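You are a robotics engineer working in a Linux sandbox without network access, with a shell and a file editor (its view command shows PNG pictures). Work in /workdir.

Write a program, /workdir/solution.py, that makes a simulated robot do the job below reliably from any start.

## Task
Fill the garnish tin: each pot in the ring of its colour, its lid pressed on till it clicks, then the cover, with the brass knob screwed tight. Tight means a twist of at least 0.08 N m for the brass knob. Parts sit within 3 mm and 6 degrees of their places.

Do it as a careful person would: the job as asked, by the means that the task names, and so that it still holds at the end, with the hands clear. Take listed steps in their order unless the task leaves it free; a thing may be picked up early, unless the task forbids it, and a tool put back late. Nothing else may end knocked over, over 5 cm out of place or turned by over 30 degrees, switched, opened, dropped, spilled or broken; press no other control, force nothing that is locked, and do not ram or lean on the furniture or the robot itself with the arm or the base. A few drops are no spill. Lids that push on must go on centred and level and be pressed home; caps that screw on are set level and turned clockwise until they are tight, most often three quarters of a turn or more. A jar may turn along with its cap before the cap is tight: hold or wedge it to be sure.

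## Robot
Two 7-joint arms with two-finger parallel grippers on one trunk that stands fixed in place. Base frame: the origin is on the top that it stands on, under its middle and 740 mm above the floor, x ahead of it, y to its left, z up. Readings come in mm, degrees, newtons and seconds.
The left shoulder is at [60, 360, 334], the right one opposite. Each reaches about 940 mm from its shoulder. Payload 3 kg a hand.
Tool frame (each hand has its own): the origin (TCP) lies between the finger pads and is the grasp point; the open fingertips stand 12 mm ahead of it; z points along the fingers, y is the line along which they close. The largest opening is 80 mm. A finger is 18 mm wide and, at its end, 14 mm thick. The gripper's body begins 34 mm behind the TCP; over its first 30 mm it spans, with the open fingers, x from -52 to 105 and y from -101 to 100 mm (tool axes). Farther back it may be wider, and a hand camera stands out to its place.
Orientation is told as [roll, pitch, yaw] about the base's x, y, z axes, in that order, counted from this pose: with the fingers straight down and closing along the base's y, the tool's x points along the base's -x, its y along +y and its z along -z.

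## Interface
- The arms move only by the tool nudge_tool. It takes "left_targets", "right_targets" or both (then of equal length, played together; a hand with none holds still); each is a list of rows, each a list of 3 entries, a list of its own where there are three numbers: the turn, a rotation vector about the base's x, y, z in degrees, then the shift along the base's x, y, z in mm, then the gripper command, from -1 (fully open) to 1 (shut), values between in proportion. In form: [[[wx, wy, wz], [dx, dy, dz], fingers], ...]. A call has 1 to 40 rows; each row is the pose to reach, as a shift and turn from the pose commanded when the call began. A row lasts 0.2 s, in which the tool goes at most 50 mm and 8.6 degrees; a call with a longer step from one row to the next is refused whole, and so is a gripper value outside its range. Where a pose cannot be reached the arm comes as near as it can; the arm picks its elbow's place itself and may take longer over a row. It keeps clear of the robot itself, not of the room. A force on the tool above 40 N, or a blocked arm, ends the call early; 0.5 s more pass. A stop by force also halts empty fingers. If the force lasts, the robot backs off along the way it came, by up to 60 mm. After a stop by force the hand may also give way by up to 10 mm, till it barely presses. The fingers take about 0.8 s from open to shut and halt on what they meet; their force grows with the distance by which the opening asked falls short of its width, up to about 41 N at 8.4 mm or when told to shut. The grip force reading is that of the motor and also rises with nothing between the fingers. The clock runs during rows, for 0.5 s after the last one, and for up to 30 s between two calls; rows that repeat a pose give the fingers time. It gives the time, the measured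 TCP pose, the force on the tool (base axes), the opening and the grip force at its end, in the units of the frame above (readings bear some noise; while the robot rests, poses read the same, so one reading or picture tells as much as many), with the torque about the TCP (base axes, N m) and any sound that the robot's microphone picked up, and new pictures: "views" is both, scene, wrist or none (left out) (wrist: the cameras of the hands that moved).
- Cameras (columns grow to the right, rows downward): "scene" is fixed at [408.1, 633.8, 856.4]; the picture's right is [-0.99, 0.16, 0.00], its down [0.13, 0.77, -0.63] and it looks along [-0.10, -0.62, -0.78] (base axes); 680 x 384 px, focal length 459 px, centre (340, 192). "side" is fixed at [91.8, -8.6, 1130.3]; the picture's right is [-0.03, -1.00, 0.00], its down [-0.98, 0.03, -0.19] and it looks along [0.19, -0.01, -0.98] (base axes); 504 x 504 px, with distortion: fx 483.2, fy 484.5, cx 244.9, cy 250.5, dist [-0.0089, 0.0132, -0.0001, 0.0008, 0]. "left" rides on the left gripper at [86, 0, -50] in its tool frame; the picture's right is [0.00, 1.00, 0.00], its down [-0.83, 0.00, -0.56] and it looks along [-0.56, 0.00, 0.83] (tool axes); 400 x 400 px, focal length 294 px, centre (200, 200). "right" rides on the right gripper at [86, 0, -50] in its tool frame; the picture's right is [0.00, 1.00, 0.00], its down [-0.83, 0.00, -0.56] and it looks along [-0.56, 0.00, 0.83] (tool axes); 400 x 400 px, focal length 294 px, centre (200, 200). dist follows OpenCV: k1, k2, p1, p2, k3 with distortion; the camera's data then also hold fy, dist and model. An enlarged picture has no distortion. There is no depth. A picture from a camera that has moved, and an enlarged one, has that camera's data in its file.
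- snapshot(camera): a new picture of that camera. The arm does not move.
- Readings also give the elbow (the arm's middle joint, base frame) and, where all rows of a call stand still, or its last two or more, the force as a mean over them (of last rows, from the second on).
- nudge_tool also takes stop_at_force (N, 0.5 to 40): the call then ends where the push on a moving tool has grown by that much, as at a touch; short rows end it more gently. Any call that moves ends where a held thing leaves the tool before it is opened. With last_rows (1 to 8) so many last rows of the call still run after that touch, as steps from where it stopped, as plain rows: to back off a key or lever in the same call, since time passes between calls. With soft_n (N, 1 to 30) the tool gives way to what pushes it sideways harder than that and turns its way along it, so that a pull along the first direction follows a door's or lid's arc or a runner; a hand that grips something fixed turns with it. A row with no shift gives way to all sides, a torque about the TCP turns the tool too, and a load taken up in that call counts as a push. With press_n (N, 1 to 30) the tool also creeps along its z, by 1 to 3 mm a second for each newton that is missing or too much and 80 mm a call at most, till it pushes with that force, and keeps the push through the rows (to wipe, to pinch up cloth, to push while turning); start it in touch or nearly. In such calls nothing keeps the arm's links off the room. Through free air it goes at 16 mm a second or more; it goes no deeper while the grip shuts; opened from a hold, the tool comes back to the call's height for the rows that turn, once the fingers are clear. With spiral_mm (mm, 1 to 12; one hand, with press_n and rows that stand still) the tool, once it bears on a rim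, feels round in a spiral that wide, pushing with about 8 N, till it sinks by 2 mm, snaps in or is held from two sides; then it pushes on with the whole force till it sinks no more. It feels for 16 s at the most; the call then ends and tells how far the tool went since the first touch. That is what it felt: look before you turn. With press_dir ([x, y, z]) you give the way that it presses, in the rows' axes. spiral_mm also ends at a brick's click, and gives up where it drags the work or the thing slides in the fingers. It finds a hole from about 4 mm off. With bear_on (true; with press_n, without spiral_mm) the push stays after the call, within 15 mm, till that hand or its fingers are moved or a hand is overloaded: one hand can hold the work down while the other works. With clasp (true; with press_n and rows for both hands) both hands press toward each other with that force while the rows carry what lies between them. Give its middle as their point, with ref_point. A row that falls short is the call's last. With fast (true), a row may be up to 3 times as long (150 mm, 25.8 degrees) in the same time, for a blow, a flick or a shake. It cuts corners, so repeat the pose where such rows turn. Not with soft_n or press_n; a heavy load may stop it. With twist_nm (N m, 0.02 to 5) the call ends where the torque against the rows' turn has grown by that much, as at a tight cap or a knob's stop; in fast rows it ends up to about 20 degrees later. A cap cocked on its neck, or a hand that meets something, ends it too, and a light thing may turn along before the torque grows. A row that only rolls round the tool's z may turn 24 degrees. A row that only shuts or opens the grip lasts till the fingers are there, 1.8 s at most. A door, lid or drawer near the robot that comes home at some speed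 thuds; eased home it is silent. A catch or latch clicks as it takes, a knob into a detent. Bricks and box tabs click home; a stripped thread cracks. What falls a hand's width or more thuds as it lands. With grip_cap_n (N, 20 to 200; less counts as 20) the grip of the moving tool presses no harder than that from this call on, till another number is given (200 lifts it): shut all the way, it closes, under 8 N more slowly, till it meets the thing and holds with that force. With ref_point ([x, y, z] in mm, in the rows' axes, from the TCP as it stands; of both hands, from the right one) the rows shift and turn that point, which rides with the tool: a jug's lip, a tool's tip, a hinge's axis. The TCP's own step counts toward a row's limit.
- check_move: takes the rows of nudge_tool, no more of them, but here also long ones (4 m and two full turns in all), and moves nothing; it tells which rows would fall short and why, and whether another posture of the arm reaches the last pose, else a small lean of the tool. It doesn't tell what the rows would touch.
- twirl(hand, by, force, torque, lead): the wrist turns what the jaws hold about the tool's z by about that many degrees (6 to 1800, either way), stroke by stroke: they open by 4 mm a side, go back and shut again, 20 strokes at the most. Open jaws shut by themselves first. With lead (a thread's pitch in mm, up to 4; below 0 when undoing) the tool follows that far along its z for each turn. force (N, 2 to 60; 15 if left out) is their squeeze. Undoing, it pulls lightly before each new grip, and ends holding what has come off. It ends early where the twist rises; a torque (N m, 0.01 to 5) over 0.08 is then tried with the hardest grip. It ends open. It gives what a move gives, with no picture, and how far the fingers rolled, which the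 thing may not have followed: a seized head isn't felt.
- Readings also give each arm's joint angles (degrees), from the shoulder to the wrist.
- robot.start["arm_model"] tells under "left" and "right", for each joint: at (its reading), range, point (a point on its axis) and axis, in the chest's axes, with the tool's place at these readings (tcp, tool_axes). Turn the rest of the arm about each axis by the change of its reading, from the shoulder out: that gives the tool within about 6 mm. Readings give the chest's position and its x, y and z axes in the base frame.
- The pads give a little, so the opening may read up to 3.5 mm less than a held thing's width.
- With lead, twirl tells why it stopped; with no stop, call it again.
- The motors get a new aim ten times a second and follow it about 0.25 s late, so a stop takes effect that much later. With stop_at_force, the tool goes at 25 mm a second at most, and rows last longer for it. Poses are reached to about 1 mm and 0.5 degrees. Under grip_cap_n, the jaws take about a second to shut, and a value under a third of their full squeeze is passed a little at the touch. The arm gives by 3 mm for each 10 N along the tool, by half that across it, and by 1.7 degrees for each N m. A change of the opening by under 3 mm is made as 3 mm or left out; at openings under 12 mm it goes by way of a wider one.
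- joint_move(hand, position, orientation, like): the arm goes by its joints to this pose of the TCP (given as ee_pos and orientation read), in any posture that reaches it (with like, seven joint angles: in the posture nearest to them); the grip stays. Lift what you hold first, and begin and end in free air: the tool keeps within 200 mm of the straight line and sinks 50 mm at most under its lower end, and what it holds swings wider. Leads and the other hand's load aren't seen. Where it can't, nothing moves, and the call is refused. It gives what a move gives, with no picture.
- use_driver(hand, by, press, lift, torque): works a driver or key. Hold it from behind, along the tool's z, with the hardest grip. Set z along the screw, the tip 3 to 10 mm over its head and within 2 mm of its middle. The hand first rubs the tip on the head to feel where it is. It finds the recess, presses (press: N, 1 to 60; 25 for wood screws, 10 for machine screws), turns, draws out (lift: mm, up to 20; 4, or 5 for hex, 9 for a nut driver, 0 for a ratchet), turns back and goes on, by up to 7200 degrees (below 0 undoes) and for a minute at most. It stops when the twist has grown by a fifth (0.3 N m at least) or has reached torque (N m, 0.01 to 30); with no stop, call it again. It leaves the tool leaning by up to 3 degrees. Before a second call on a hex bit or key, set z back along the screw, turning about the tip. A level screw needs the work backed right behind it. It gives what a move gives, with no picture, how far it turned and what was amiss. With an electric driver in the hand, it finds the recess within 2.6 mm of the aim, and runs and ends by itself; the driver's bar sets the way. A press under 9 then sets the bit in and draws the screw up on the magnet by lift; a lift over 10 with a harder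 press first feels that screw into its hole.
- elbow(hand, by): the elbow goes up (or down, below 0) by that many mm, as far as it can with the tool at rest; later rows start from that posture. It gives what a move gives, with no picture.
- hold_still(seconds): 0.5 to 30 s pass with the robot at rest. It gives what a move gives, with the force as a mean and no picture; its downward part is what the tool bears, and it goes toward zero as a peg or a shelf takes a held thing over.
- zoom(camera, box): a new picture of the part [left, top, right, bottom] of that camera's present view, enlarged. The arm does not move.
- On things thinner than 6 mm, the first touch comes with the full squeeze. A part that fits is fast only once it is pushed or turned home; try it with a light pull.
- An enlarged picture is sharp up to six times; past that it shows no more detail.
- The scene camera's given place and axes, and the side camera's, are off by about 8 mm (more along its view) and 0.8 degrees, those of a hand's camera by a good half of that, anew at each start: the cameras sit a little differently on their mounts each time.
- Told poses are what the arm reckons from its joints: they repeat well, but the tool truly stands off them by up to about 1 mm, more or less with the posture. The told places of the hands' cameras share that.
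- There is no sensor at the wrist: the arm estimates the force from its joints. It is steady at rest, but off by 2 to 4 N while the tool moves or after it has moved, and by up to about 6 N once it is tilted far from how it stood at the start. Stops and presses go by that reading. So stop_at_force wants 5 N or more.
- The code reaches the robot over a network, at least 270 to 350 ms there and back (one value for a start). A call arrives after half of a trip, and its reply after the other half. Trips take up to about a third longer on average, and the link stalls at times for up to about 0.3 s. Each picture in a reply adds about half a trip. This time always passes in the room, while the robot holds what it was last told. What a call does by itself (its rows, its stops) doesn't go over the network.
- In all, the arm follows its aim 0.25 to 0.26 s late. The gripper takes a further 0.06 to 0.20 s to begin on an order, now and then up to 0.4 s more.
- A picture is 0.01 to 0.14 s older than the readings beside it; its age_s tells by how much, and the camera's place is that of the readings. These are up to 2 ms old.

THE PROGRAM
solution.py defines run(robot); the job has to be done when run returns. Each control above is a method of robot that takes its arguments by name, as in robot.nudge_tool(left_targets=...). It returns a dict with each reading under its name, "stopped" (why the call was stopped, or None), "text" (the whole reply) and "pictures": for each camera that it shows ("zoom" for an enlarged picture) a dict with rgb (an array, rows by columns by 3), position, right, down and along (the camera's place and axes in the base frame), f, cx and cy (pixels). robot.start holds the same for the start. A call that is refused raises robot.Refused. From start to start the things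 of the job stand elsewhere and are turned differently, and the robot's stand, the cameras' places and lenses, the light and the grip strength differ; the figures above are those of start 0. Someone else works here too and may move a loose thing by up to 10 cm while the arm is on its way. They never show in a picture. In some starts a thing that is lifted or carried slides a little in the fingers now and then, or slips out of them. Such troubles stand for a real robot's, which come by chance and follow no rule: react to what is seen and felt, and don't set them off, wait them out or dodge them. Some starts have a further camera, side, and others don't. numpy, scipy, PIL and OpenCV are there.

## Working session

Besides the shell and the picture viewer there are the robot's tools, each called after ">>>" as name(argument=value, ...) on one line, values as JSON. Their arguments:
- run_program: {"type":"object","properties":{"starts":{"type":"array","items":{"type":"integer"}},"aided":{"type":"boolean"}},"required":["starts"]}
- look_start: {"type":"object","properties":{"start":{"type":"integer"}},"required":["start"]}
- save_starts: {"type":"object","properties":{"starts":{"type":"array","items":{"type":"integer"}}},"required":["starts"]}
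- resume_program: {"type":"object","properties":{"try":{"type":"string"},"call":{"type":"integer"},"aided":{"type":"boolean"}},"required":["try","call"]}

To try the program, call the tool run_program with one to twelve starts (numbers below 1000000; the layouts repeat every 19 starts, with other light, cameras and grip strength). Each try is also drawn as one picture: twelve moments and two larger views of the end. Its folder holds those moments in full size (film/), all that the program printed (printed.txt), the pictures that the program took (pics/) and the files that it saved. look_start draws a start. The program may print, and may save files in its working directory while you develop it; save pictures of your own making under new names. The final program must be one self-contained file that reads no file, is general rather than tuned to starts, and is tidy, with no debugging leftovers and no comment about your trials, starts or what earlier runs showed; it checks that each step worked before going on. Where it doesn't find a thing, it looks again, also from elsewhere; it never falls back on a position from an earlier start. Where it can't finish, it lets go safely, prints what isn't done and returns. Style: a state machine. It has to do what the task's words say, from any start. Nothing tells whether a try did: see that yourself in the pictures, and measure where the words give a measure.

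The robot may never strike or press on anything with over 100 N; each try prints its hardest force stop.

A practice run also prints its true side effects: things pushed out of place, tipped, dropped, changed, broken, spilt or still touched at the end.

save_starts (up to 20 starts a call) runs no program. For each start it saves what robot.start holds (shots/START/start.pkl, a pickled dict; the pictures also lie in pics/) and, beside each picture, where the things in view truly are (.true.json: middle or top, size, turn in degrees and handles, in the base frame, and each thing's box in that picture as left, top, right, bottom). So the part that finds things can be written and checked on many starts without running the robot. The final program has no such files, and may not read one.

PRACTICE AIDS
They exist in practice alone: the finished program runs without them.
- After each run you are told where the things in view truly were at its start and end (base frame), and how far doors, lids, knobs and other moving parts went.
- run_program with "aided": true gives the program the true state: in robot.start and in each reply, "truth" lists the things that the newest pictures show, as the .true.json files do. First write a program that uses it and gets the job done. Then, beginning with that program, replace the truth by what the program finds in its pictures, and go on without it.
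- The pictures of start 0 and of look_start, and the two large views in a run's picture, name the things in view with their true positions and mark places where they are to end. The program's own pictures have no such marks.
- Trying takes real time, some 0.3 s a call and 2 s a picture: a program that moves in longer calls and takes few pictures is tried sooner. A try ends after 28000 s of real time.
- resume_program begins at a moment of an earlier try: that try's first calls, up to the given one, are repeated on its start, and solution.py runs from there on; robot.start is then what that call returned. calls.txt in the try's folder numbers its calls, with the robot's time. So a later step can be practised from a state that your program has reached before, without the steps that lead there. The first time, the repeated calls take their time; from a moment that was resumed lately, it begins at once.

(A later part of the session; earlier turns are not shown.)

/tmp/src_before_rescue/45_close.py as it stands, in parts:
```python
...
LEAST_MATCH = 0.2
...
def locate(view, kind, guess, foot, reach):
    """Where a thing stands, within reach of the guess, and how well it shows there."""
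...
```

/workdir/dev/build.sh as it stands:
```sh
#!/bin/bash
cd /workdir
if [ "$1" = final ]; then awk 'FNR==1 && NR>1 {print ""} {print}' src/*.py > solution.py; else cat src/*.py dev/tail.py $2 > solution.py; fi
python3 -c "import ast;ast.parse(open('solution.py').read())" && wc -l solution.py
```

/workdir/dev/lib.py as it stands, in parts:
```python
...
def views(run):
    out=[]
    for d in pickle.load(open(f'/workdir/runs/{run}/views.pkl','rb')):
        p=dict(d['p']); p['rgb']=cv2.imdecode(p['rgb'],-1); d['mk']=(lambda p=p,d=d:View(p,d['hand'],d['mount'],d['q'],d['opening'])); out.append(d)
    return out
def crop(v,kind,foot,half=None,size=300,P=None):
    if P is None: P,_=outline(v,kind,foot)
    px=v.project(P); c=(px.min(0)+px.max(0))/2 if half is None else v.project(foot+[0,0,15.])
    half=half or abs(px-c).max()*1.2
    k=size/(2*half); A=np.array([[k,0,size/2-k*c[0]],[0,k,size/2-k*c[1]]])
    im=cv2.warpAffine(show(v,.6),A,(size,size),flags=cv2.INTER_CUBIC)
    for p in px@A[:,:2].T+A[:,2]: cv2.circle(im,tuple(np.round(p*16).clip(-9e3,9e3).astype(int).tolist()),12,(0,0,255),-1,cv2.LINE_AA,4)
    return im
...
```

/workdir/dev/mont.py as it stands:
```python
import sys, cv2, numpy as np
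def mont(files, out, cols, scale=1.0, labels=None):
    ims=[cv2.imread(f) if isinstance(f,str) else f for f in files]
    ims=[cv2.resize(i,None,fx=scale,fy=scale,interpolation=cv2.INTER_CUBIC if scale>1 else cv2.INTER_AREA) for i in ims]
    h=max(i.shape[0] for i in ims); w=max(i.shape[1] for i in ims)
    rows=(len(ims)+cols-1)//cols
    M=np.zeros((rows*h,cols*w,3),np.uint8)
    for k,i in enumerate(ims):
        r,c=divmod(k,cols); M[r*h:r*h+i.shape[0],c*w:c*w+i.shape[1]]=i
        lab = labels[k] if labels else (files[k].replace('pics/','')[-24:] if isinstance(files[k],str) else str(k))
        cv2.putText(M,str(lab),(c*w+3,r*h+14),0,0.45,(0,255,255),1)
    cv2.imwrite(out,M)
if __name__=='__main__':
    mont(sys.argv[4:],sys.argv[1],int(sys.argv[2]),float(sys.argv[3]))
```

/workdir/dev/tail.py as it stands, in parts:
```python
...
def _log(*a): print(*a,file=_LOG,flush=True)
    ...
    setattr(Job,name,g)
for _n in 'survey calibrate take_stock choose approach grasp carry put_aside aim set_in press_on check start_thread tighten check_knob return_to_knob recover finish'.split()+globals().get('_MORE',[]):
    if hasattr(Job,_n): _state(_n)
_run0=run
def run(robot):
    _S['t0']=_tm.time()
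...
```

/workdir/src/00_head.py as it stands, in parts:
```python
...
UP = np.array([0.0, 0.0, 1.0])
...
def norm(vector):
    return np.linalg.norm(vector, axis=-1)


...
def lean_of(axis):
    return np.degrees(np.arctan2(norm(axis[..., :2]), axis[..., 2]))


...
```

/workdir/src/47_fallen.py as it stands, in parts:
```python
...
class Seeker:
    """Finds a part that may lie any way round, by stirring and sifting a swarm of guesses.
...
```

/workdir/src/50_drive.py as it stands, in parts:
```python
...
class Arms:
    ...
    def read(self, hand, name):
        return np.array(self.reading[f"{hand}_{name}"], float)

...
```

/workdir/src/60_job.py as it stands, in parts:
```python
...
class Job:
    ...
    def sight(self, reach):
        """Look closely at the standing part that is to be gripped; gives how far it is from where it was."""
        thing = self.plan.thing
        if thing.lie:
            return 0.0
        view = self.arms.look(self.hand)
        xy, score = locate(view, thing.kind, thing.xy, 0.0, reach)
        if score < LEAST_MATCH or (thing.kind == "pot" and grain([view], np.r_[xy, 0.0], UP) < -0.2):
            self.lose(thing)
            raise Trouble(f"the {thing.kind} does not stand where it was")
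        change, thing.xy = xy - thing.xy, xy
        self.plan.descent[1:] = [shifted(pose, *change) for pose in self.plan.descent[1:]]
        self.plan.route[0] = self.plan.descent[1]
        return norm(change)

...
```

```bash
cd /workdir; cat dev/t14.py; echo ------; cat dev/t41.py; echo ------; cat dev/x4.py; echo -----; cat dev/t40.py; echo ----; cat dev/drops.py; echo ---; cat dev/lib.py; cat dev/ed.py
```

```text
exec(open('/workdir/dev/lib.py').read())
W=pickle.load(open('/workdir/dev/worlds.pkl','rb'))
class Fake(Arms):
    def __init__(s,room): s.room=room; s.asked={h:60. for h in HANDS}; s.random=np.random.default_rng(0)
    def joints(s,h): return PARKED
def sim(name,tin,F,rings,H,b):
    room=Room(); room.set_heights(H); room.bare=b; tt=Thing('tin',tin[:2]); room.things=[tt]+[Thing(*f) for f in F]; P=Planner(room); hand='right'; out=name+':'; t0=time.time(); nl=0
    A=Fake(room); at=PARKED
    for kind in ('pot','lid','cover','knob'):
        while True:
            L=[t for t in room.things if t.kind==kind]
            if not L: break
            ring=lambda t: rings.index(t.colour) if kind=='pot' else nl if kind=='lid' else 0
            L.sort(key=lambda t:norm(t.xy-[400,-300*SIDE[hand]]))
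            M=[t for t in L if kind=='pot' and ring(t)==0]
            p=P.choose([(t,goals_for(kind,tin,0)) for t in M],hand) or P.choose([(t,goals_for(kind,tin,ring(t))) for t in L],hand)
            if p is None: out+=f' FAIL {kind} '+' '.join(f'{t.xy.round()}r{ring(t)}' for t in L); [room.things.remove(t) for t in L]; break
            if p.hand!=hand:
                if abs(at-PARKED).max()>1 and next(A.ways(hand,at,PARKED),None) is None: out+=' NOPARK'
                at=PARKED
            hand=p.hand; A.asked[hand]=p.thing.shape.opening
            w=next(A.ways(hand,at,p.posture),None)
            if w is None: out+=f' NOWAY{p.thing.xy.round()}'; P.rule_out(p); continue
            at=follow(hand,p.posture,subdivide(p.descent+p.route+[np.r_[p.route[-1][:2],max(110,p.route[-2][2]),p.route[-1][3:]]],25,10))
            if at is None: out+=' NOFOLLOW'; at=PARKED
            else: at=at[-1]
            if os.environ.get("V"): print(kind,p.thing.xy,p.thing.colour,p.hand,p.descent[-1],p.route[-1],P.slack,round(time.time()-t0,1),flush=True)
            hi='^'*int(p.route[1][2]>100)+'v'*(len(w)-1)
            if not p.aside:
                out+=' '+hand[0]+('*' if P.slack.any() else '')+hi; room.things.remove(p.thing); nl+=kind=='lid'
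            else: out+=f" [{kind} {p.thing.xy.round()} {hand[0]} t{p.descent[-1][4]:.0f}{'*' if P.slack.any() else ''}{hi}]"; p.thing.xy=p.route[-1][:2]; p.thing.tries=getattr(p.thing,'tries',0)+1
            if getattr(p.thing,'tries',0)>2: out+=' LOOP'; room.things.remove(p.thing)
        if kind=='cover': tt.kind='closed tin'
    print(out,f'{time.time()-t0:.0f}s',flush=True)
if __name__=='__main__':
    for i,(name,w) in enumerate(W.items()):
        if len(sys.argv)<2 or name[5:] in sys.argv[1:] or sys.argv[1]==f'half{i%2}': sim(name,*w)
------
exec(open('/workdir/dev/t14.py').read().split("def sim")[0])
tin,F,rings,H,b=pickle.load(open('/workdir/runs/020_start57/world331.pkl','rb'))
room=Room(); room.set_heights(H); room.bare=b; room.things=[Thing('tin',tin[:2])]+[Thing(*f) for f in F]; P=Planner(room); A=Fake(room)
th=[t for t in room.things if t.kind=='pot'][0]; print(th.xy)
L=[]
for hand in HANDS:
  for tilt in (-34,-24,-12,0,12,24,34,44,54):
    for yaw in range(0,360,15):
        p=grip_pose('pot',th.xy,yaw,tilt); q=postures(hand,p)
        if len(q):
            g=room.gaps(hand,q,PARKED,finger_balls(64.),[th]); g=g[(g[:,1]>2)&(g[:,2]>-16)]
            if len(g): L.append((g[:,0].max(),hand,tilt,yaw))
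L.sort(reverse=True); P.slack=SLACKS[1]
for g,hand,tilt,yaw in L[:22]:
    p=grip_pose('pot',th.xy,yaw,tilt); c,hi,lo=P.descent(th,hand,p); s=''
    if c is not None:
        tr=follow(hand,hi,subdivide(c,10.)); s=f"hover {c[0][:3].round()} gaps {room.gaps(hand,np.vstack([hi,tr]),PARKED,finger_balls(64.),[th])[:,0].round()} way {next(A.ways(hand,PARKED,hi),None) is not None}"
    print(round(g,1),hand,tilt,yaw,s)
------
import pickle
_DROPS=[]
_carry0=Job.carry; _choose0=Job.choose
def _setup(self):
    if 'R' not in _S:
        _S['R']=R=np.random.default_rng(int(abs(self.tin*100).sum())); _S['mode']=MODES[int(R.integers(len(MODES)))]
        _S['npot']=int(R.integers(0,5)); _S['nlid']=int(R.integers(0,4)); _S['intin']=0; _S['gone']=set(); _log('MODE',_S['mode'],_S['npot'],_S['nlid'])
    return _S['R']
MODES=['pot','pot','lid']
def _drop(self,where):
    R=_S['R']; A=self.arms; h=self.hand; th=self.held
    if where=='tin':
        A.move(h,*self.plan.route[:-1],step=CARRY_STEP)
        p=A.pose(h); xy=self.tin[:2]+R.uniform(15,108)*heading(R.uniform(0,360)); A.move(h,make_pose(xy,p[2],p[3]))
    else:
        A.move(h,*self.plan.route[:2],step=CARRY_STEP); p=A.pose(h)
        for k in range(6):
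            g=make_pose(p[:2],100,p[3],R.choice([-30,45,55,60]) if th.kind!='pot' else R.choice([-38,55,60]))
            if A.can_follow(h,[shifted(p,dz=100-p[2]),g]): A.move(h,shifted(p,dz=100-p[2]),g); break
    at=A.pose(h)[:2]; A.set_fingers(h,FULL_OPEN); self.held=None; A.rise(h,170.)
    n0=len(_VIEWS); _S['state']='drop'; vs=self.look_round(h,at,SEARCH_LOOKS)
    T=[t for t in A.reading.get('truth',[])]
    _DROPS.append(dict(kind=th.kind,colour=th.colour,at=at,views=list(range(n0,len(_VIEWS))),things=[(t.kind,t.xy,t.colour) for t in self.room.things],shown=list(self.shown),tin=self.tin,rings=self.ring_colours,truth=dict(_S['last']),where=where,covered=self.covered))
    pickle.dump(_DROPS,open('drops.pkl','wb')); _log('DROP',th.kind,th.colour,where,at)
    _S['gone'].add(th.kind)
    return self.choose
_call1=Arms.call
def _call2(self,control,**k):
    r=_call1(self,control,**k)
    if control=='snapshot':
        _VIEWS[-1]['full']=r.get('truth',[])
        _S.setdefault('last',{}).update({(t['name'],i):t for i,t in enumerate(r.get('truth',[]))})
    return r
Arms.call=_call2
def carry(self):
    _setup(self); k=self.held.kind
    if self.plan.aside: return _carry0(self)
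    if _S['mode']=='pot' and k=='pot' and 7-self.shown.count('ring')>=_S['npot']:
        _S['intin']+=1
        return _drop(self,'tin' if _S['intin']<=3 else 'table')
    if _S['mode']=='pot' and k in('lid','knob'): return _drop(self,'table')
    if _S['mode']=='lid' and k=='lid' and self.shown.count('lid')>=_S['nlid']: return _drop(self,'tin')
    if k in('cover','knob'): return _drop(self,'tin')
    return _carry0(self)
Job.carry=carry
def choose(self):
    _setup(self); have={k:sum(t.kind==k for t in self.room.things) for k in('pot','lid','cover','knob')}
    if _S['mode']=='pot':
        have['lid']=max(have['lid']-5,0); have['cover']=0
        if not have['pot']: self.shown=['pot' if s=='ring' and i==6 else s for i,s in enumerate(self.shown)]; self.ring_for=lambda t:0
    if not any(have.values()): return None
    self.wanted=lambda:have
    return _choose0(self)
Job.choose=choose
_rec0=Job.recover
def recover(self):
    if self.held and self.arms.read(self.hand,'opening')>self.held.shape.grip_width-5: self.take_back(); self.room.things.pop()
    elif self.plan.thing in self.room.things: self.room.things.remove(self.plan.thing)
    self.held=None; self.arms.set_fingers(self.hand,self.plan.thing.shape.release); self.arms.rise(self.hand,170.)
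    return self.choose
Job.recover=recover
-----
exec(open('/workdir/dev/drops.py').read().split("if __name__")[0])
def draw(v,kind,foot,axis,size=200,half=60):
    c=v.project(foot+axis*SHAPES[kind].height/2); half=170 if kind=='cover' else half; k=size/(2*half); A=np.array([[k,0,size/2-k*c[0]],[0,k,size/2-k*c[1]]])
    im=cv2.warpAffine(show(v,.6),A,(size,size),flags=cv2.INTER_CUBIC); u=unit(np.cross(axis,[.3,.5,.1])); w=np.cross(axis,u)
    for r,*zs in BODIES[kind]:
        for z,col in zip(zs,((255,255,0),(0,0,255))):
            for p in v.project(foot+z*axis+r*heading(np.arange(0,360,15))@[u,w])@A[:,:2].T+A[:,2]: cv2.circle(im,tuple(np.round(p*16).clip(-9e3,9e3).astype(int).tolist()),12,col,-1,cv2.LINE_AA,4)
    return im
def case(x):
    vs=[d['mk']() for d in x['V']]; kind=x['kind']; room=Room(); room.things=[Thing(*t) for t in x['things']]; room.ever_bare=pickle.load(open(glob.glob(x['run']+'/world*')[0],'rb'))[-1]
    for v in vs:
        for t in room.things: hide_outline(v,t.kind,np.r_[t.xy,0])
        for p,s in zip(ring_centres(x['tin']),x['shown']):
            for k in ('ring','pot','lid')[:('ring','pot','lid').index(s)+1]: hide_outline(v,k,np.r_[p,SEAT[k]])
        for o in x['before']:
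            if o['t'] and o['kind']==kind and o['name'] in SOL: 
                f,a=SOL[o['name']]; v.hide((f+15*a)[None],[9. if kind=='lid' else 24.])
    room.things+=[Thing(o['kind'],np.array(o['t']['centre'][:2])) for o in x['before'] if o['t']]
    return vs,Thing(kind,x['at'],x['colour']),room
SOL={}
if __name__=='__main__':
    D=[x for x in drops() if x['kind'] in sys.argv[1].split(',') or x['name'] in sys.argv[1].split(',')]; ims=[]; bad=0
    for x in D:
        vs,th,others=case(x); t0=time.time(); t=x['t']
        K=Seeker(vs,th,others); foot,axis,s=K.find(th.xy,140.); cue=K.colour(np.tile(foot+K.heart*axis,(100,1)))[0]
        for v in vs: v.hide([foot+axis*SHAPES[th.kind].height/2],[K.extent+2])
        K=Seeker(vs,th,others); f2,a2,s2=K.find(th.xy,140.); cue2=K.colour(np.tile(f2+K.heart*a2,(100,1)))[0]; vs=case(x)[0]
        c=foot+axis*{'pot':18,'lid':10,'cover':18,'knob':13}[th.kind]; lean=np.degrees(np.arccos(axis[2]))
        e=norm(c-t['centre']) if t else -1; bad+=e>4
        print(f"{x['name']:5}{th.colour:7}{x['where']:6} s{s:.2f} c{cue:.2f} | next {s2:.2f} c{cue2:.2f} | err {e:.1f} lean {lean:.0f}/{t['tilt'] if t else '?'} {time.time()-t0:.1f}s",c.round(),*([np.round([grain(vs,foot,axis),grain(vs,foot+37.5*axis,-axis)],2)] if th.kind=='pot' else []),'BAD'*int(e>4),flush=True)
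        SOL[x['name']]=(foot,axis)
        vs.sort(key=lambda v:norm(v.project(c)-[200,180]))
        im=draw(vs[0],th.kind,foot,axis); cv2.putText(im,x['name'],(2,12),0,.45,(0,255,255)); ims.append(im)
    while len(ims)%8: ims.append(ims[0]*0)
    cv2.imwrite('/workdir/view/'+os.environ.get('OUT','a')+'.png',np.vstack([np.hstack(ims[i:i+8]) for i in range(0,len(ims),8)])); print('bad',bad)
----
exec(open('/workdir/dev/lib.py').read())
NAME={'red':'candied','green':'pistachio','white':'coconut','purple':'raisin','yellow':'cashew','blue':'almond','pink':'rose'}
def drops(pattern='022_*'):
    out=[]
    for d in sorted(glob.glob('/workdir/runs/'+pattern)):
        if not os.path.exists(d+'/drops.pkl'): continue
        D=pickle.load(open(d+'/drops.pkl','rb')); V=views(d.split('/')[-1]); before=[]
        for i,x in enumerate(D):
            T={tuple(t['centre']):t for k in x['views'] for t in V[k]['full'] if t['name'].split()[-1]==x['kind'] and (x['kind']!='pot' or t['name'].startswith(NAME[x['colour']]))}
            T=list(T.values())
            if x['kind']=='lid':
                known=[np.r_[xy,10] for k,xy,c in x['things'] if k=='lid']+[np.r_[p,44] for p,s in zip(ring_centres(x['tin']),x['shown']) if s=='lid']+before
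                T=[t for t in T if all(norm(t['centre']-k)>4.5 for k in known)]
            t=min(T,key=lambda t:norm(t['centre'][:2]-x['at'])) if T else None
            x['before']=[o for o in out if o['run']==d]
            if t and x['kind']=='lid': before.append(np.array(t['centre']))
            x.update(t=t,run=d,name=f"{d.split('start')[-1]}.{i}",V=[V[k] for k in x['views']]); out.append(x)
    return out
if __name__=='__main__':
    D=[x for x in drops() if x['kind'] in sys.argv[1].split(',')]; ims=[]
    for x in D:
        t=x['t']; c=np.array(t['centre']) if t else np.r_[x['at'],20.]
        print(x['name'],x['colour'],x['where'],t and (t['centre'],t['tilt'],round(norm(c[:2]-x['at']))),end=' | ')
        vs=[d['mk']() for d in x['V']]; vs.sort(key=lambda v:norm(v.project(c)-[200,180]))
        for v in vs[:2]:
            im=crop(v,'pot',c-[0,0,15],half=(60 if t and x['kind']!='cover' else 170),size=200,P=c[None]); cv2.putText(im,x['name'],(2,12),0,.45,(0,255,255)); ims.append(im)
    while len(ims)%8: ims.append(ims[0]*0)
    cv2.imwrite('/workdir/view/a.png',np.vstack([np.hstack(ims[i:i+8]) for i in range(0,len(ims),8)]))
---
import glob,pickle,time,sys,json,os,re
sys.path.insert(0,'/workdir/dev')
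from mont import mont
for _f in sorted(glob.glob('/workdir/src/*.py')): exec(compile(open(_f).read(),_f,'exec'))
np.set_printoptions(suppress=True,linewidth=200,precision=2)
RUNS=sorted(glob.glob('/workdir/runs/01[012]_start*'))
def load(run):
    L=pickle.load(open(run+'/log.pkl','rb')); M={h:np.zeros(6) for h in HANDS}
    mk=lambda p:View(p,p['hand'],M[p['hand']],p['q'],80.)
    T=[]
    for (n,c),t in L['truth'].items():
        k='tin' if n=='garnish tin' else 'cover' if n=='tin cover' else 'lid' if n=='pot lid' else 'pot' if n.endswith(' pot') else 'knob' if n=='brass knob' else None
        if k and not any(o.kind==k and norm(o.xy-c[:2])<5 for o in T): T.append(Thing(k,np.array(c[:2]),colour=n)); T[-1].score=t['yaw']
    return [mk(p) for p in L['survey']],[mk(p) for p in L['cal']],T,M
def show(v,g=.7): return (255*(v.rgb[...,::-1]/255)**g).astype(np.uint8).copy()
def views(run):
    out=[]
    for d in pickle.load(open(f'/workdir/runs/{run}/views.pkl','rb')):
        p=dict(d['p']); p['rgb']=cv2.imdecode(p['rgb'],-1); d['mk']=(lambda p=p,d=d:View(p,d['hand'],d['mount'],d['q'],d['opening'])); out.append(d)
    return out
def crop(v,kind,foot,half=None,size=300,P=None):
    if P is None: P,_=outline(v,kind,foot)
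    px=v.project(P); c=(px.min(0)+px.max(0))/2 if half is None else v.project(foot+[0,0,15.])
    half=half or abs(px-c).max()*1.2
    k=size/(2*half); A=np.array([[k,0,size/2-k*c[0]],[0,k,size/2-k*c[1]]])
    im=cv2.warpAffine(show(v,.6),A,(size,size),flags=cv2.INTER_CUBIC)
    for p in px@A[:,:2].T+A[:,2]: cv2.circle(im,tuple(np.round(p*16).clip(-9e3,9e3).astype(int).tolist()),12,(0,0,255),-1,cv2.LINE_AA,4)
    return im
def scatter(P,C,title,size=400):
    P=np.array(P,float); lo,hi=P.min(0)-5,P.max(0)+5; im=np.full((size,size,3),255,np.uint8); f=lambda p:(int((p[0]-lo[0])/(hi[0]-lo[0])*size),int(size-(p[1]-lo[1])/(hi[1]-lo[1])*size))
    for a in (0,1):
        st=[s for s in (1,2,5,10,20,50,100,200) if (hi[a]-lo[a])/s<12][0]
        for v in np.arange(np.ceil(lo[a]/st)*st,hi[a],st):
            p,q=lo.copy(),hi.copy(); p[a]=q[a]=v; cv2.line(im,f(p),f(q),(225,225,225)); cv2.putText(im,f'{v:.0f}',(f(p)[0]+1,f(p)[1]-2),0,.35,(0,0,0))
    for p,c in zip(P,C): cv2.circle(im,f(p),2,c,-1)
    cv2.putText(im,title,(40,14),0,.5,(120,0,0)); cv2.rectangle(im,(0,0),(size-1,size-1),0); return im
def sub(p,*pairs):
    p='/workdir/src/'+p; s=open(p).read()
    for a,b in pairs:
        assert s.count(a)==1,(p,s.count(a),a)
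        s=s.replace(a,b)
    open(p,'w').write(s)
def between(p,a,b,new):
    p='/workdir/src/'+p; s=open(p).read(); i=s.index(a); j=s.index(b,i) if b else len(s)
    open(p,'w').write(s[:i]+new+s[j:])
```

```bash
cd /workdir; export OMP_NUM_THREADS=1
sed -i 's/p\.hand/p.grip.hand/g' dev/tail.py dev/t14.py
python3 - <<'E'
p='/workdir/dev/tail.py'; s=open(p).read()
s=s.replace("recover finish'.split()","recover finish search search_widely'.split()")
s=s.replace("_run0=run\n","""_find0=Seeker.find
def _find(self,xy,reach):
    t=_tm.time(); f,a,s=_find0(self,xy,reach); _log('      seeker',self.kind,len(self.views),'views at',xy.round(),reach,'-> foot',f.round(1),'axis',a,f'lean {lean_of(a):.0f} fit {s:.2f} {_tm.time()-t:.0f}s'); return f,a,s
Seeker.find=_find
_grain0=grain
def grain(views,foot,axis):
    g=_grain0(views,foot,axis); _log('      grain',round(float(g),2)); return g
_run0=run
""")
open(p,'w').write(s)
E
(timeout 560 python3 dev/t14.py half0 > /tmp/h0.txt 2>&1 &) ; timeout 560 python3 dev/t14.py half1 > /tmp/h1.txt 2>&1; sleep 5; cat /tmp/h0.txt /tmp/h1.txt
```

```text
start13: rv lv rv r rv rvv lv rv lv rv [lid [ 237. -308.] l t-12v] lv [lid [211. 331.] r t-12vv] r [lid [ 71. -78.] l t-24v] l [lid [ 69. 210.] l t44v] l l rv 21s
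start20: [pot [ 191. -280.] l t-12v] l l rv lv rv r^v lvv rv lv l NOFOLLOW [lid [155. 240.] r t-12v] lv [lid [115. -46.] l t-12] l [lid [247. 328.] r t24v] r [lid [225. 453.] l t34v] lv l rv 113s
start22: [pot [  43. -144.] l t12v] l rv rv r lvv rv rv lv rv rv lv [lid [190. 278.] r t-12v] r [lid [112. -61.] l t-12v] l [lid [188. 425.] l t54^v] lv rvv lvv 12s
start24: lv l rv rv rv [pot [ 270. -371.] l t-12vv] l [pot [ 225. -455.] r t34v] rv lv rv lv rv [lid [ 218. -286.] l t-12v] l [lid [134. -50.] l t-12] l [lid [ 340. -497.] r t12v] r r r 14s
start26: [pot [ 217. -337.] l t-12vv] lv l rv r^v rv lv [pot [ 288. -394.] l t-12] lv rv r lv rv lv [lid [177. 292.] l t54*v] lv NOWAY[   0. -215.] [lid [   0. -215.] l t44*vv] l l rv 31s
start28: [pot [ 208. -338.] r t44v] rv lvv l rv rv [pot [ 449. -369.] r t-12] r^ [pot [ 648. -274.] r t-24vv] r lv rv lv rv lv rv lv lv rv 59s
start30: [pot [ 646. -288.] r t-12v] r lvv rv r rv lv rv lv rv lv rv lv [lid [182. 250.] r t-12v] r [lid [ 263. -370.] l t-12vv] lv lv rv 21s
start33: [pot [ 94. -28.] r t-34v] r^ r r rv r^v rv [pot [ 283. -372.] l t-12vv] l rv lvv l l l [lid [56. 98.] r t-24v] r [lid [147. 262.] r t54*v] rv r r 27s
start35: rv lvv l l rv [pot [ 218. -312.] l t-12vv] l [pot [ 146. -221.] l t-12] l rv lv rv [lid [ 82. -97.] l t12v] l [lid [215. 297.] r t-12v] r [lid [ 236. -405.] r t34] rv [lid [ 72. 224.] r t54v] rv lv l 19s
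start37: lv rv r^v r rvv lvv [pot [ 298. -382.] l t-12] lv rv r lv [lid [76. 86.] r t-12v] rv [lid [ 405. -369.] r t12] lvv [lid [101. 224.] r t-24vv] rv [lid [  11. -179.] r t34^v] r rv rv 23s
start19: [pot [ 201. -332.] r t54v] rv r lv l rv r [pot [  71. -230.] r t54*v] lvv rv r lv rv r [lid [223. 326.] r t-12] r [lid [ 246. -427.] l t-24vv] lv rvv rv 104s
start21: [pot [ 110. -477.] r t54*v] rv r r^v r [pot [ 344. -533.] r t-12] r [pot [ 304. -442.] l t-24vv] l NOFOLLOW [pot [ 395. -444.] l t34v] lv rv r lv l [lid [  38. -162.] l t12vv] lv [lid [ 256. -560.] r t12v] r [lid [ 219. -434.] r t34] r r r 346s
start23: r^v r rv rv lv rv rv lv rv lv rv r [lid [ 39. 188.] r t24] r [lid [ 150. -253.] r t54v] rv lv l 12s
start25: lv lv rv r r rv [pot [ 244. -330.] l t-12v] lv rv lv rv lv l [lid [221. 320.] r t-12v] rv [lid [ 114. -209.] l t-12v] l [cover [416. 369.] l t12] lv rv 9s
start27: rv rv rv rv lv rv [pot [ 270. -360.] l t-12vv] lv rvv lv rv lv l [lid [126. -73.] l t-12] l [lid [254. 398.] r t24vv] rv r NOFOLLOW [knob [348. -85.] r t-12^] rv 9s
start29: rv lvv l rv r [pot [ 227. -353.] l t-12vv] lv [pot [ 115. -233.] l t-34v] lv rv lv rv lv rv lv l l [knob [ 216. -436.] r t34v] r 13s
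```

```bash
cd /workdir; export OMP_NUM_THREADS=1; cat /tmp/h0.txt /tmp/h1.txt | wc -l; cat > dev/t42.py <<'E'
exec(open('/workdir/dev/lib.py').read())
R={}
for run in sorted(glob.glob('/workdir/runs/0[12][890]_start*')):
    if not os.path.exists(run+'/views.pkl'): continue
    out=[]
    for d in views(run.split('/')[-1]):
        if d['state'] in('approach','grasp') and d['kind']=='pot':
            v=d['mk'](); xy,s=locate(v,'pot',d['xy'],0.,14.)
            if s<LEAST_MATCH: continue
            T=[(norm(np.array(c[:2])-xy),n) for n,c in d['truth'] if n.endswith(' pot')]
            n=min(T)[1] if T else '?'
            g=grain([v],np.r_[xy,0],UP); R.setdefault(n,[]).append(g); out.append(g)
    print(run[-11:],np.round(np.sort(out)[:4],2))
for n,g in R.items(): print(n,len(g),np.round(np.percentile(g,[0,5,50,100]),2))
E
timeout 550 python3 dev/t42.py
```

```text
16
018_start39 [0.64 0.65 0.83 0.96]
018_start41 [0.34 0.37 0.4  0.41]
018_start42 [0.41 0.46 0.47 0.48]
018_start43 [0.09 0.16 0.17 0.19]
018_start44 [-0.08 -0.07 -0.01  0.  ]
018_start46 [0.27 0.39 0.55 0.58]
018_start47 [-1.07 -0.87  0.    0.38]
018_start48 [0.61 0.61 0.73 0.78]
019_start42 [0.43 0.45 0.49 0.5 ]
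019_start46 [0.5  0.51 0.55 0.56]
019_start47 [0.   0.39 0.43 0.47]
019_start48 [0.06 0.18 0.3  0.48]
020_start40 [0.44 0.77 0.77 0.85]
020_start49 [0.07 0.27 0.44 0.46]
020_start50 [0.69 0.78 0.89 0.91]
020_start51 [0.13 0.23 0.26 0.63]
020_start52 [-0.01  0.    0.06  0.1 ]
020_start53 [0.19 0.28 0.36 0.55]
020_start54 [0.44 0.49 0.5  0.55]
020_start55 [0.31 0.39 0.41 0.55]
020_start56 [0.25 0.56 0.57 0.59]
020_start57 [0.2  0.23 0.24 0.26]
candied fruit pot 85 [0.   0.91 1.92 2.81]
coconut pot 52 [-1.07  0.    0.68  1.5 ]
cashew pot 52 [-0.01  0.11  0.55  1.05]
almond pot 56 [0.   0.12 0.63 1.31]
raisin pot 57 [0.21 0.3  0.78 1.81]
pistachio pot 64 [0.69 0.77 1.4  2.39]
rose petal pot 63 [-0.08  0.06  0.63  1.39]
```

```bash
cd /workdir; export OMP_NUM_THREADS=1; cat > /tmp/a.py <<'E'
exec(open('/workdir/dev/lib.py').read())
ims=[]
for run in ('018_start47','018_start44'):
  for d in views(run):
    if d['state'] in('approach','grasp') and d['kind']=='pot':
        v=d['mk'](); xy,s=locate(v,'pot',d['xy'],0.,14.)
        if s<LEAST_MATCH: continue
        g=grain([v],np.r_[xy,0],UP)
        if g<0.01: ims.append(crop(v,'pot',np.r_[xy,0],size=200)); print(run,xy,s,g,d['pose'])
cv2.imwrite('/workdir/view/a.png',np.hstack(ims))
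E
python3 /tmp/a.py; dev/build.sh
```

```text
018_start47 [ 646.29 -273.56] 0.32312436458887595 0.0 [ 646.9  -273.1    62.8    60.06  -24.  ]
018_start47 [ 651.82 -350.78] 0.4061512299613539 -1.071880301860518 [ 652.  -352.1  110.5   29.9   -0.1]
018_start47 [ 651.55 -351.16] 0.328784637112386 -0.8735199201122812 [ 651.5 -351.1   59.6   29.9    0.2]
018_start44 [ 458.57 -245.72] 0.5446059017938647 0.0014587140999903028 [ 459.  -245.1   60.8  105.     0.1]
018_start44 [ 242.28 -332.21] 0.527920187811138 -0.009909956761142941 [ 242.1 -331.3   62.  -135.2  -12.2]
018_start44 [ 360.19 -249.69] 0.6170525460891535 -0.07177371827249887 [ 359.9 -249.9  110.   -30.1    0. ]
018_start44 [ 359.73 -249.81] 0.6400776504223376 -0.07799029382337774 [ 359.8 -249.6   60.4  -30.    -0.1]
2049 solution.py
```

View /workdir/view/a.png

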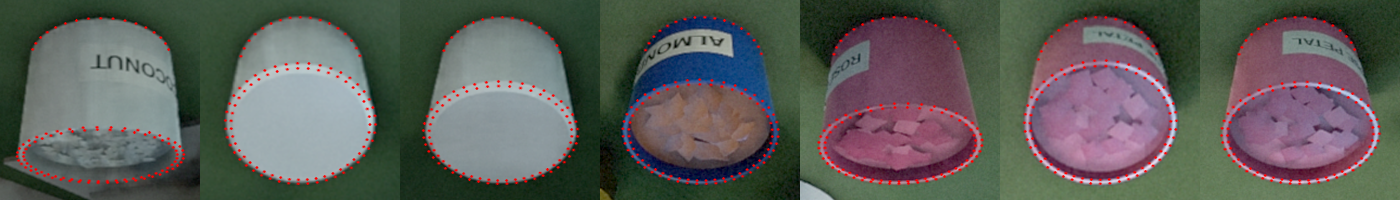

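```bash
cd /workdir; sed -i 's/UP) < -0.2):/UP) < -0.3):/' src/60_job.py; dev/build.sh
```

```text
2049 solution.py
```

>>> run_program(starts=[58,59,60,76])

```text
start 58: the program ran to its end; ended at 1341 s after 590 calls; force stops 0; side effects: none; picture: runs/023_start58/film.png
truly, at the start (base frame, mm): garnish tin middle [354.0, 90.0, 30.0], turned -87.0 degrees; candied fruit pot middle [191.0, -280.0, 18.0], turned 133.0 degrees; pistachio pot middle [500.0, -278.0, 18.0], turned 155.0 degrees; coconut pot middle [454.0, -83.0, 18.0], turned -100.0 degrees; raisin pot middle [565.0, -179.0, 18.0], turned 137.0 degrees; cashew pot middle [430.0, -172.0, 18.0], turned -96.0 degrees; almond pot middle [314.0, -254.0, 18.0], turned -95.0 degrees; rose petal pot middle [276.0, -325.0, 18.0], turned -2.0 degrees; tin cover middle [403.0, 325.0, 18.0], turned -90.0 degrees; pot lid middle [154.0, 239.0, 10.0], turned 148.0 degrees; pot lid middle [175.0, 118.0, 10.0], turned -51.0 degrees; pot lid middle [224.0, 452.0, 10.0], turned -172.0 degrees; pot lid middle [247.0, 328.0, 10.0], turned 77.0 degrees; pot lid middle [258.0, -73.0, 10.0], turned 154.0 degrees; pot lid middle [116.0, -46.0, 10.0], turned -161.0 degrees; pot lid middle [120.0, -167.0, 10.0], turned 77.0 degrees
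truly, at the end (base frame, mm): garnish tin middle [356.0, 90.0, 30.0], turned -88.0 degrees; candied fruit pot middle [357.0, 90.0, 22.0], turned 165.0 degrees; pistachio pot middle [359.0, 25.0, 22.0], turned -81.0 degrees; coconut pot middle [415.0, 60.0, 22.0], turned -22.0 degrees; raisin pot middle [412.0, 126.0, 22.0], turned 79.0 degrees; cashew pot middle [353.0, 156.0, 22.0], turned 41.0 degrees; almond pot middle [298.0, 120.0, 22.0], turned -164.0 degrees; rose petal pot middle [301.0, 54.0, 22.0], turned 46.0 degrees; tin cover middle [356.0, 91.0, 68.0], turned -123.0 degrees; pot lid middle [298.0, 120.0, 44.0], turned 115.0 degrees; pot lid middle [357.0, 90.0, 44.0], turned -79.0 degrees; pot lid middle [415.0, 60.0, 44.0], turned 85.0 degrees; pot lid middle [359.0, 25.0, 44.0], turned -158.0 degrees; pot lid middle [412.0, 126.0, 44.0], turned 172.0 degrees; pot lid middle [301.0, 54.0, 44.0], turned -130.0 degrees; pot lid middle [353.0, 156.0, 44.0], turned 124.0 degrees
The tin is filled, covered and screwed tight.

start 59: the program ran to its end; ended at 1313 s after 586 calls; force stops 0; side effects: none; picture: runs/023_start59/film.png
truly, at the start (base frame, mm): garnish tin middle [391.0, -226.0, 30.0], turned -81.0 degrees; candied fruit pot middle [109.0, -476.0, 18.0], turned -146.0 degrees; pistachio pot middle [611.0, -508.0, 18.0], turned 116.0 degrees; coconut pot middle [392.0, -658.0, 18.0], turned -133.0 degrees; raisin pot middle [344.0, -533.0, 18.0], turned -25.0 degrees; cashew pot middle [490.0, -518.0, 18.0], turned -48.0 degrees; almond pot middle [304.0, -441.0, 18.0], turned 89.0 degrees; rose petal pot middle [395.0, -444.0, 18.0], turned -27.0 degrees; tin cover middle [395.0, 46.0, 18.0], turned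 -89.0 degrees; pot lid middle [140.0, 43.0, 10.0], turned 8.0 degrees; pot lid middle [204.0, -76.0, 10.0], turned 170.0 degrees; pot lid middle [146.0, -185.0, 10.0], turned -158.0 degrees; pot lid middle [219.0, -433.0, 10.0], turned 164.0 degrees; pot lid middle [487.0, -417.0, 10.0], turned -167.0 degrees; pot lid middle [255.0, -559.0, 10.0], turned -168.0 degrees; brass knob middle [231.0, -661.0, 13.0], turned -107.0 degrees
truly, at the end (base frame, mm): garnish tin middle [393.0, -226.0, 30.0], turned -81.0 degrees; candied fruit pot middle [392.0, -226.0, 22.0], turned -78.0 degrees; pistachio pot middle [403.0, -292.0, 22.0], turned -9.0 degrees; coconut pot middle [455.0, -249.0, 22.0], turned -93.0 degrees; raisin pot middle [444.0, -184.0, 22.0], turned -106.0 degrees; cashew pot middle [382.0, -162.0, 22.0], turned -56.0 degrees; almond pot middle [332.0, -202.0, 22.0], turned 38.0 degrees; rose petal pot middle [342.0, -268.0, 22.0], turned -109.0 degrees; tin cover middle [393.0, -226.0, 68.0], turned -104.0 degrees; pot lid middle [392.0, -226.0, 44.0], turned -47.0 degrees; pot lid middle [332.0, -202.0, 44.0], turned 180.0 degrees; pot lid middle [382.0, -162.0, 44.0], turned -134.0 degrees; pot lid middle [455.0, -249.0, 44.0], turned -139.0 degrees; pot lid middle [342.0, -268.0, 44.0], turned -97.0 degrees; pot lid middle [444.0, -184.0, 44.0], turned -140.0 degrees; pot lid middle [403.0, -292.0, 44.0], turned 157.0 degrees
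Trouble: the lid does not stand where it was.
The tin is filled, covered and screwed tight.

start 60: the program ran to its end; ended at 1418 s after 634 calls; force stops 0; side effects: none; picture: runs/023_start60/film.png
truly, at the start (base frame, mm): garnish tin middle [338.0, 85.0, 30.0], turned -100.0 degrees; candied fruit pot middle [43.0, -146.0, 18.0], turned 105.0 degrees; pistachio pot middle [471.0, -233.0, 18.0], turned 68.0 degrees; coconut pot middle [299.0, -317.0, 18.0], turned 2.0 degrees; raisin pot middle [458.0, -136.0, 18.0], turned -80.0 degrees; cashew pot middle [556.0, -324.0, 18.0], turned -126.0 degrees; almond pot middle [609.0, -221.0, 18.0], turned -5.0 degrees; rose petal pot middle [465.0, -331.0, 18.0], turned -8.0 degrees; tin cover middle [346.0, 367.0, 18.0], turned -90.0 degrees; pot lid middle [189.0, 279.0, 10.0], turned -104.0 degrees; pot lid middle [187.0, 426.0, 10.0], turned -30.0 degrees; pot lid middle [103.0, 102.0, 10.0], turned -6.0 degrees; pot lid middle [348.0, -236.0, 10.0], turned 173.0 degrees; pot lid middle [378.0, -152.0, 10.0], turned 67.0 degrees; pot lid middle [112.0, -62.0, 10.0], turned 92.0 degrees; pot lid middle [214.0, -171.0, 10.0], turned 145.0 degrees
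truly, at the end (base frame, mm): garnish tin middle [317.0, 158.0, 30.0], turned -100.0 degrees; candied fruit pot middle [318.0, 158.0, 22.0], turned -160.0 degrees; pistachio pot middle [305.0, 93.0, 22.0], turned 163.0 degrees; coconut pot middle [369.0, 116.0, 22.0], turned 39.0 degrees; raisin pot middle [379.0, 181.0, 22.0], turned -59.0 degrees; cashew pot middle [329.0, 223.0, 22.0], turned 161.0 degrees; almond pot middle [266.0, 201.0, 22.0], turned 120.0 degrees; rose petal pot middle [255.0, 135.0, 22.0], turned -3.0 degrees; tin cover middle [318.0, 159.0, 68.0], turned -84.0 degrees; pot lid middle [369.0, 116.0, 44.0], turned -143.0 degrees; pot lid middle [305.0, 93.0, 44.0], turned -145.0 degrees; pot lid middle [379.0, 181.0, 44.0], turned -28.0 degrees; pot lid middle [318.0, 158.0, 44.0], turned 164.0 degrees; pot lid middle [329.0, 223.0, 44.0], turned 129.0 degrees; pot lid middle [255.0, 135.0, 44.0], turned 108.0 degrees; pot lid middle [266.0, 201.0, 44.0], turned -165.0 degrees
Trouble: the tin is not where it was.
The tin is filled, covered and screwed tight.

start 76: the program ran to its end; ended at 1171 s after 553 calls; force stops 0; side effects: none; picture: runs/023_start76/film.png
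truly, at the start (base frame, mm): garnish tin middle [370.0, -24.0, 30.0], turned -84.0 degrees; candied fruit pot middle [200.0, -331.0, 18.0], turned 74.0 degrees; pistachio pot middle [180.0, -202.0, 18.0], turned -16.0 degrees; coconut pot middle [593.0, -320.0, 18.0], turned 115.0 degrees; raisin pot middle [426.0, -200.0, 18.0], turned -10.0 degrees; cashew pot middle [399.0, -459.0, 18.0], turned 53.0 degrees; almond pot middle [291.0, -342.0, 18.0], turned 64.0 degrees; rose petal pot middle [71.0, -230.0, 18.0], turned -11.0 degrees; tin cover middle [416.0, 239.0, 18.0], turned -91.0 degrees; pot lid middle [222.0, 328.0, 10.0], turned -170.0 degrees; pot lid middle [256.0, 141.0, 10.0], turned -117.0 degrees; pot lid middle [97.0, 184.0, 10.0], turned 48.0 degrees; pot lid middle [197.0, 36.0, 10.0], turned -116.0 degrees; pot lid middle [149.0, -71.0, 10.0], turned -149.0 degrees; pot lid middle [327.0, -190.0, 10.0], turned 84.0 degrees; pot lid middle [245.0, -426.0, 10.0], turned -108.0 degrees
truly, at the end (base frame, mm): garnish tin middle [372.0, -22.0, 30.0], turned -84.0 degrees; candied fruit pot middle [371.0, -22.0, 22.0], turned 94.0 degrees; pistachio pot middle [379.0, -88.0, 22.0], turned 50.0 degrees; coconut pot middle [432.0, -50.0, 22.0], turned 45.0 degrees; raisin pot middle [426.0, 17.0, 22.0], turned -50.0 degrees; cashew pot middle [365.0, 44.0, 22.0], turned -2.0 degrees; almond pot middle [311.0, 5.0, 22.0], turned 56.0 degrees; rose petal pot middle [318.0, -60.0, 22.0], turned 54.0 degrees; tin cover middle [372.0, -21.0, 68.0], turned -104.0 degrees; pot lid middle [379.0, -88.0, 44.0], turned 89.0 degrees; pot lid middle [365.0, 44.0, 44.0], turned -127.0 degrees; pot lid middle [318.0, -60.0, 44.0], turned -5.0 degrees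; pot lid middle [311.0, 5.0, 44.0], turned -140.0 degrees; pot lid middle [426.0, 17.0, 44.0], turned -129.0 degrees; pot lid middle [371.0, -22.0, 44.0], turned 104.0 degrees; pot lid middle [432.0, -50.0, 44.0], turned -102.0 degrees
The tin is filled, covered and screwed tight.
```

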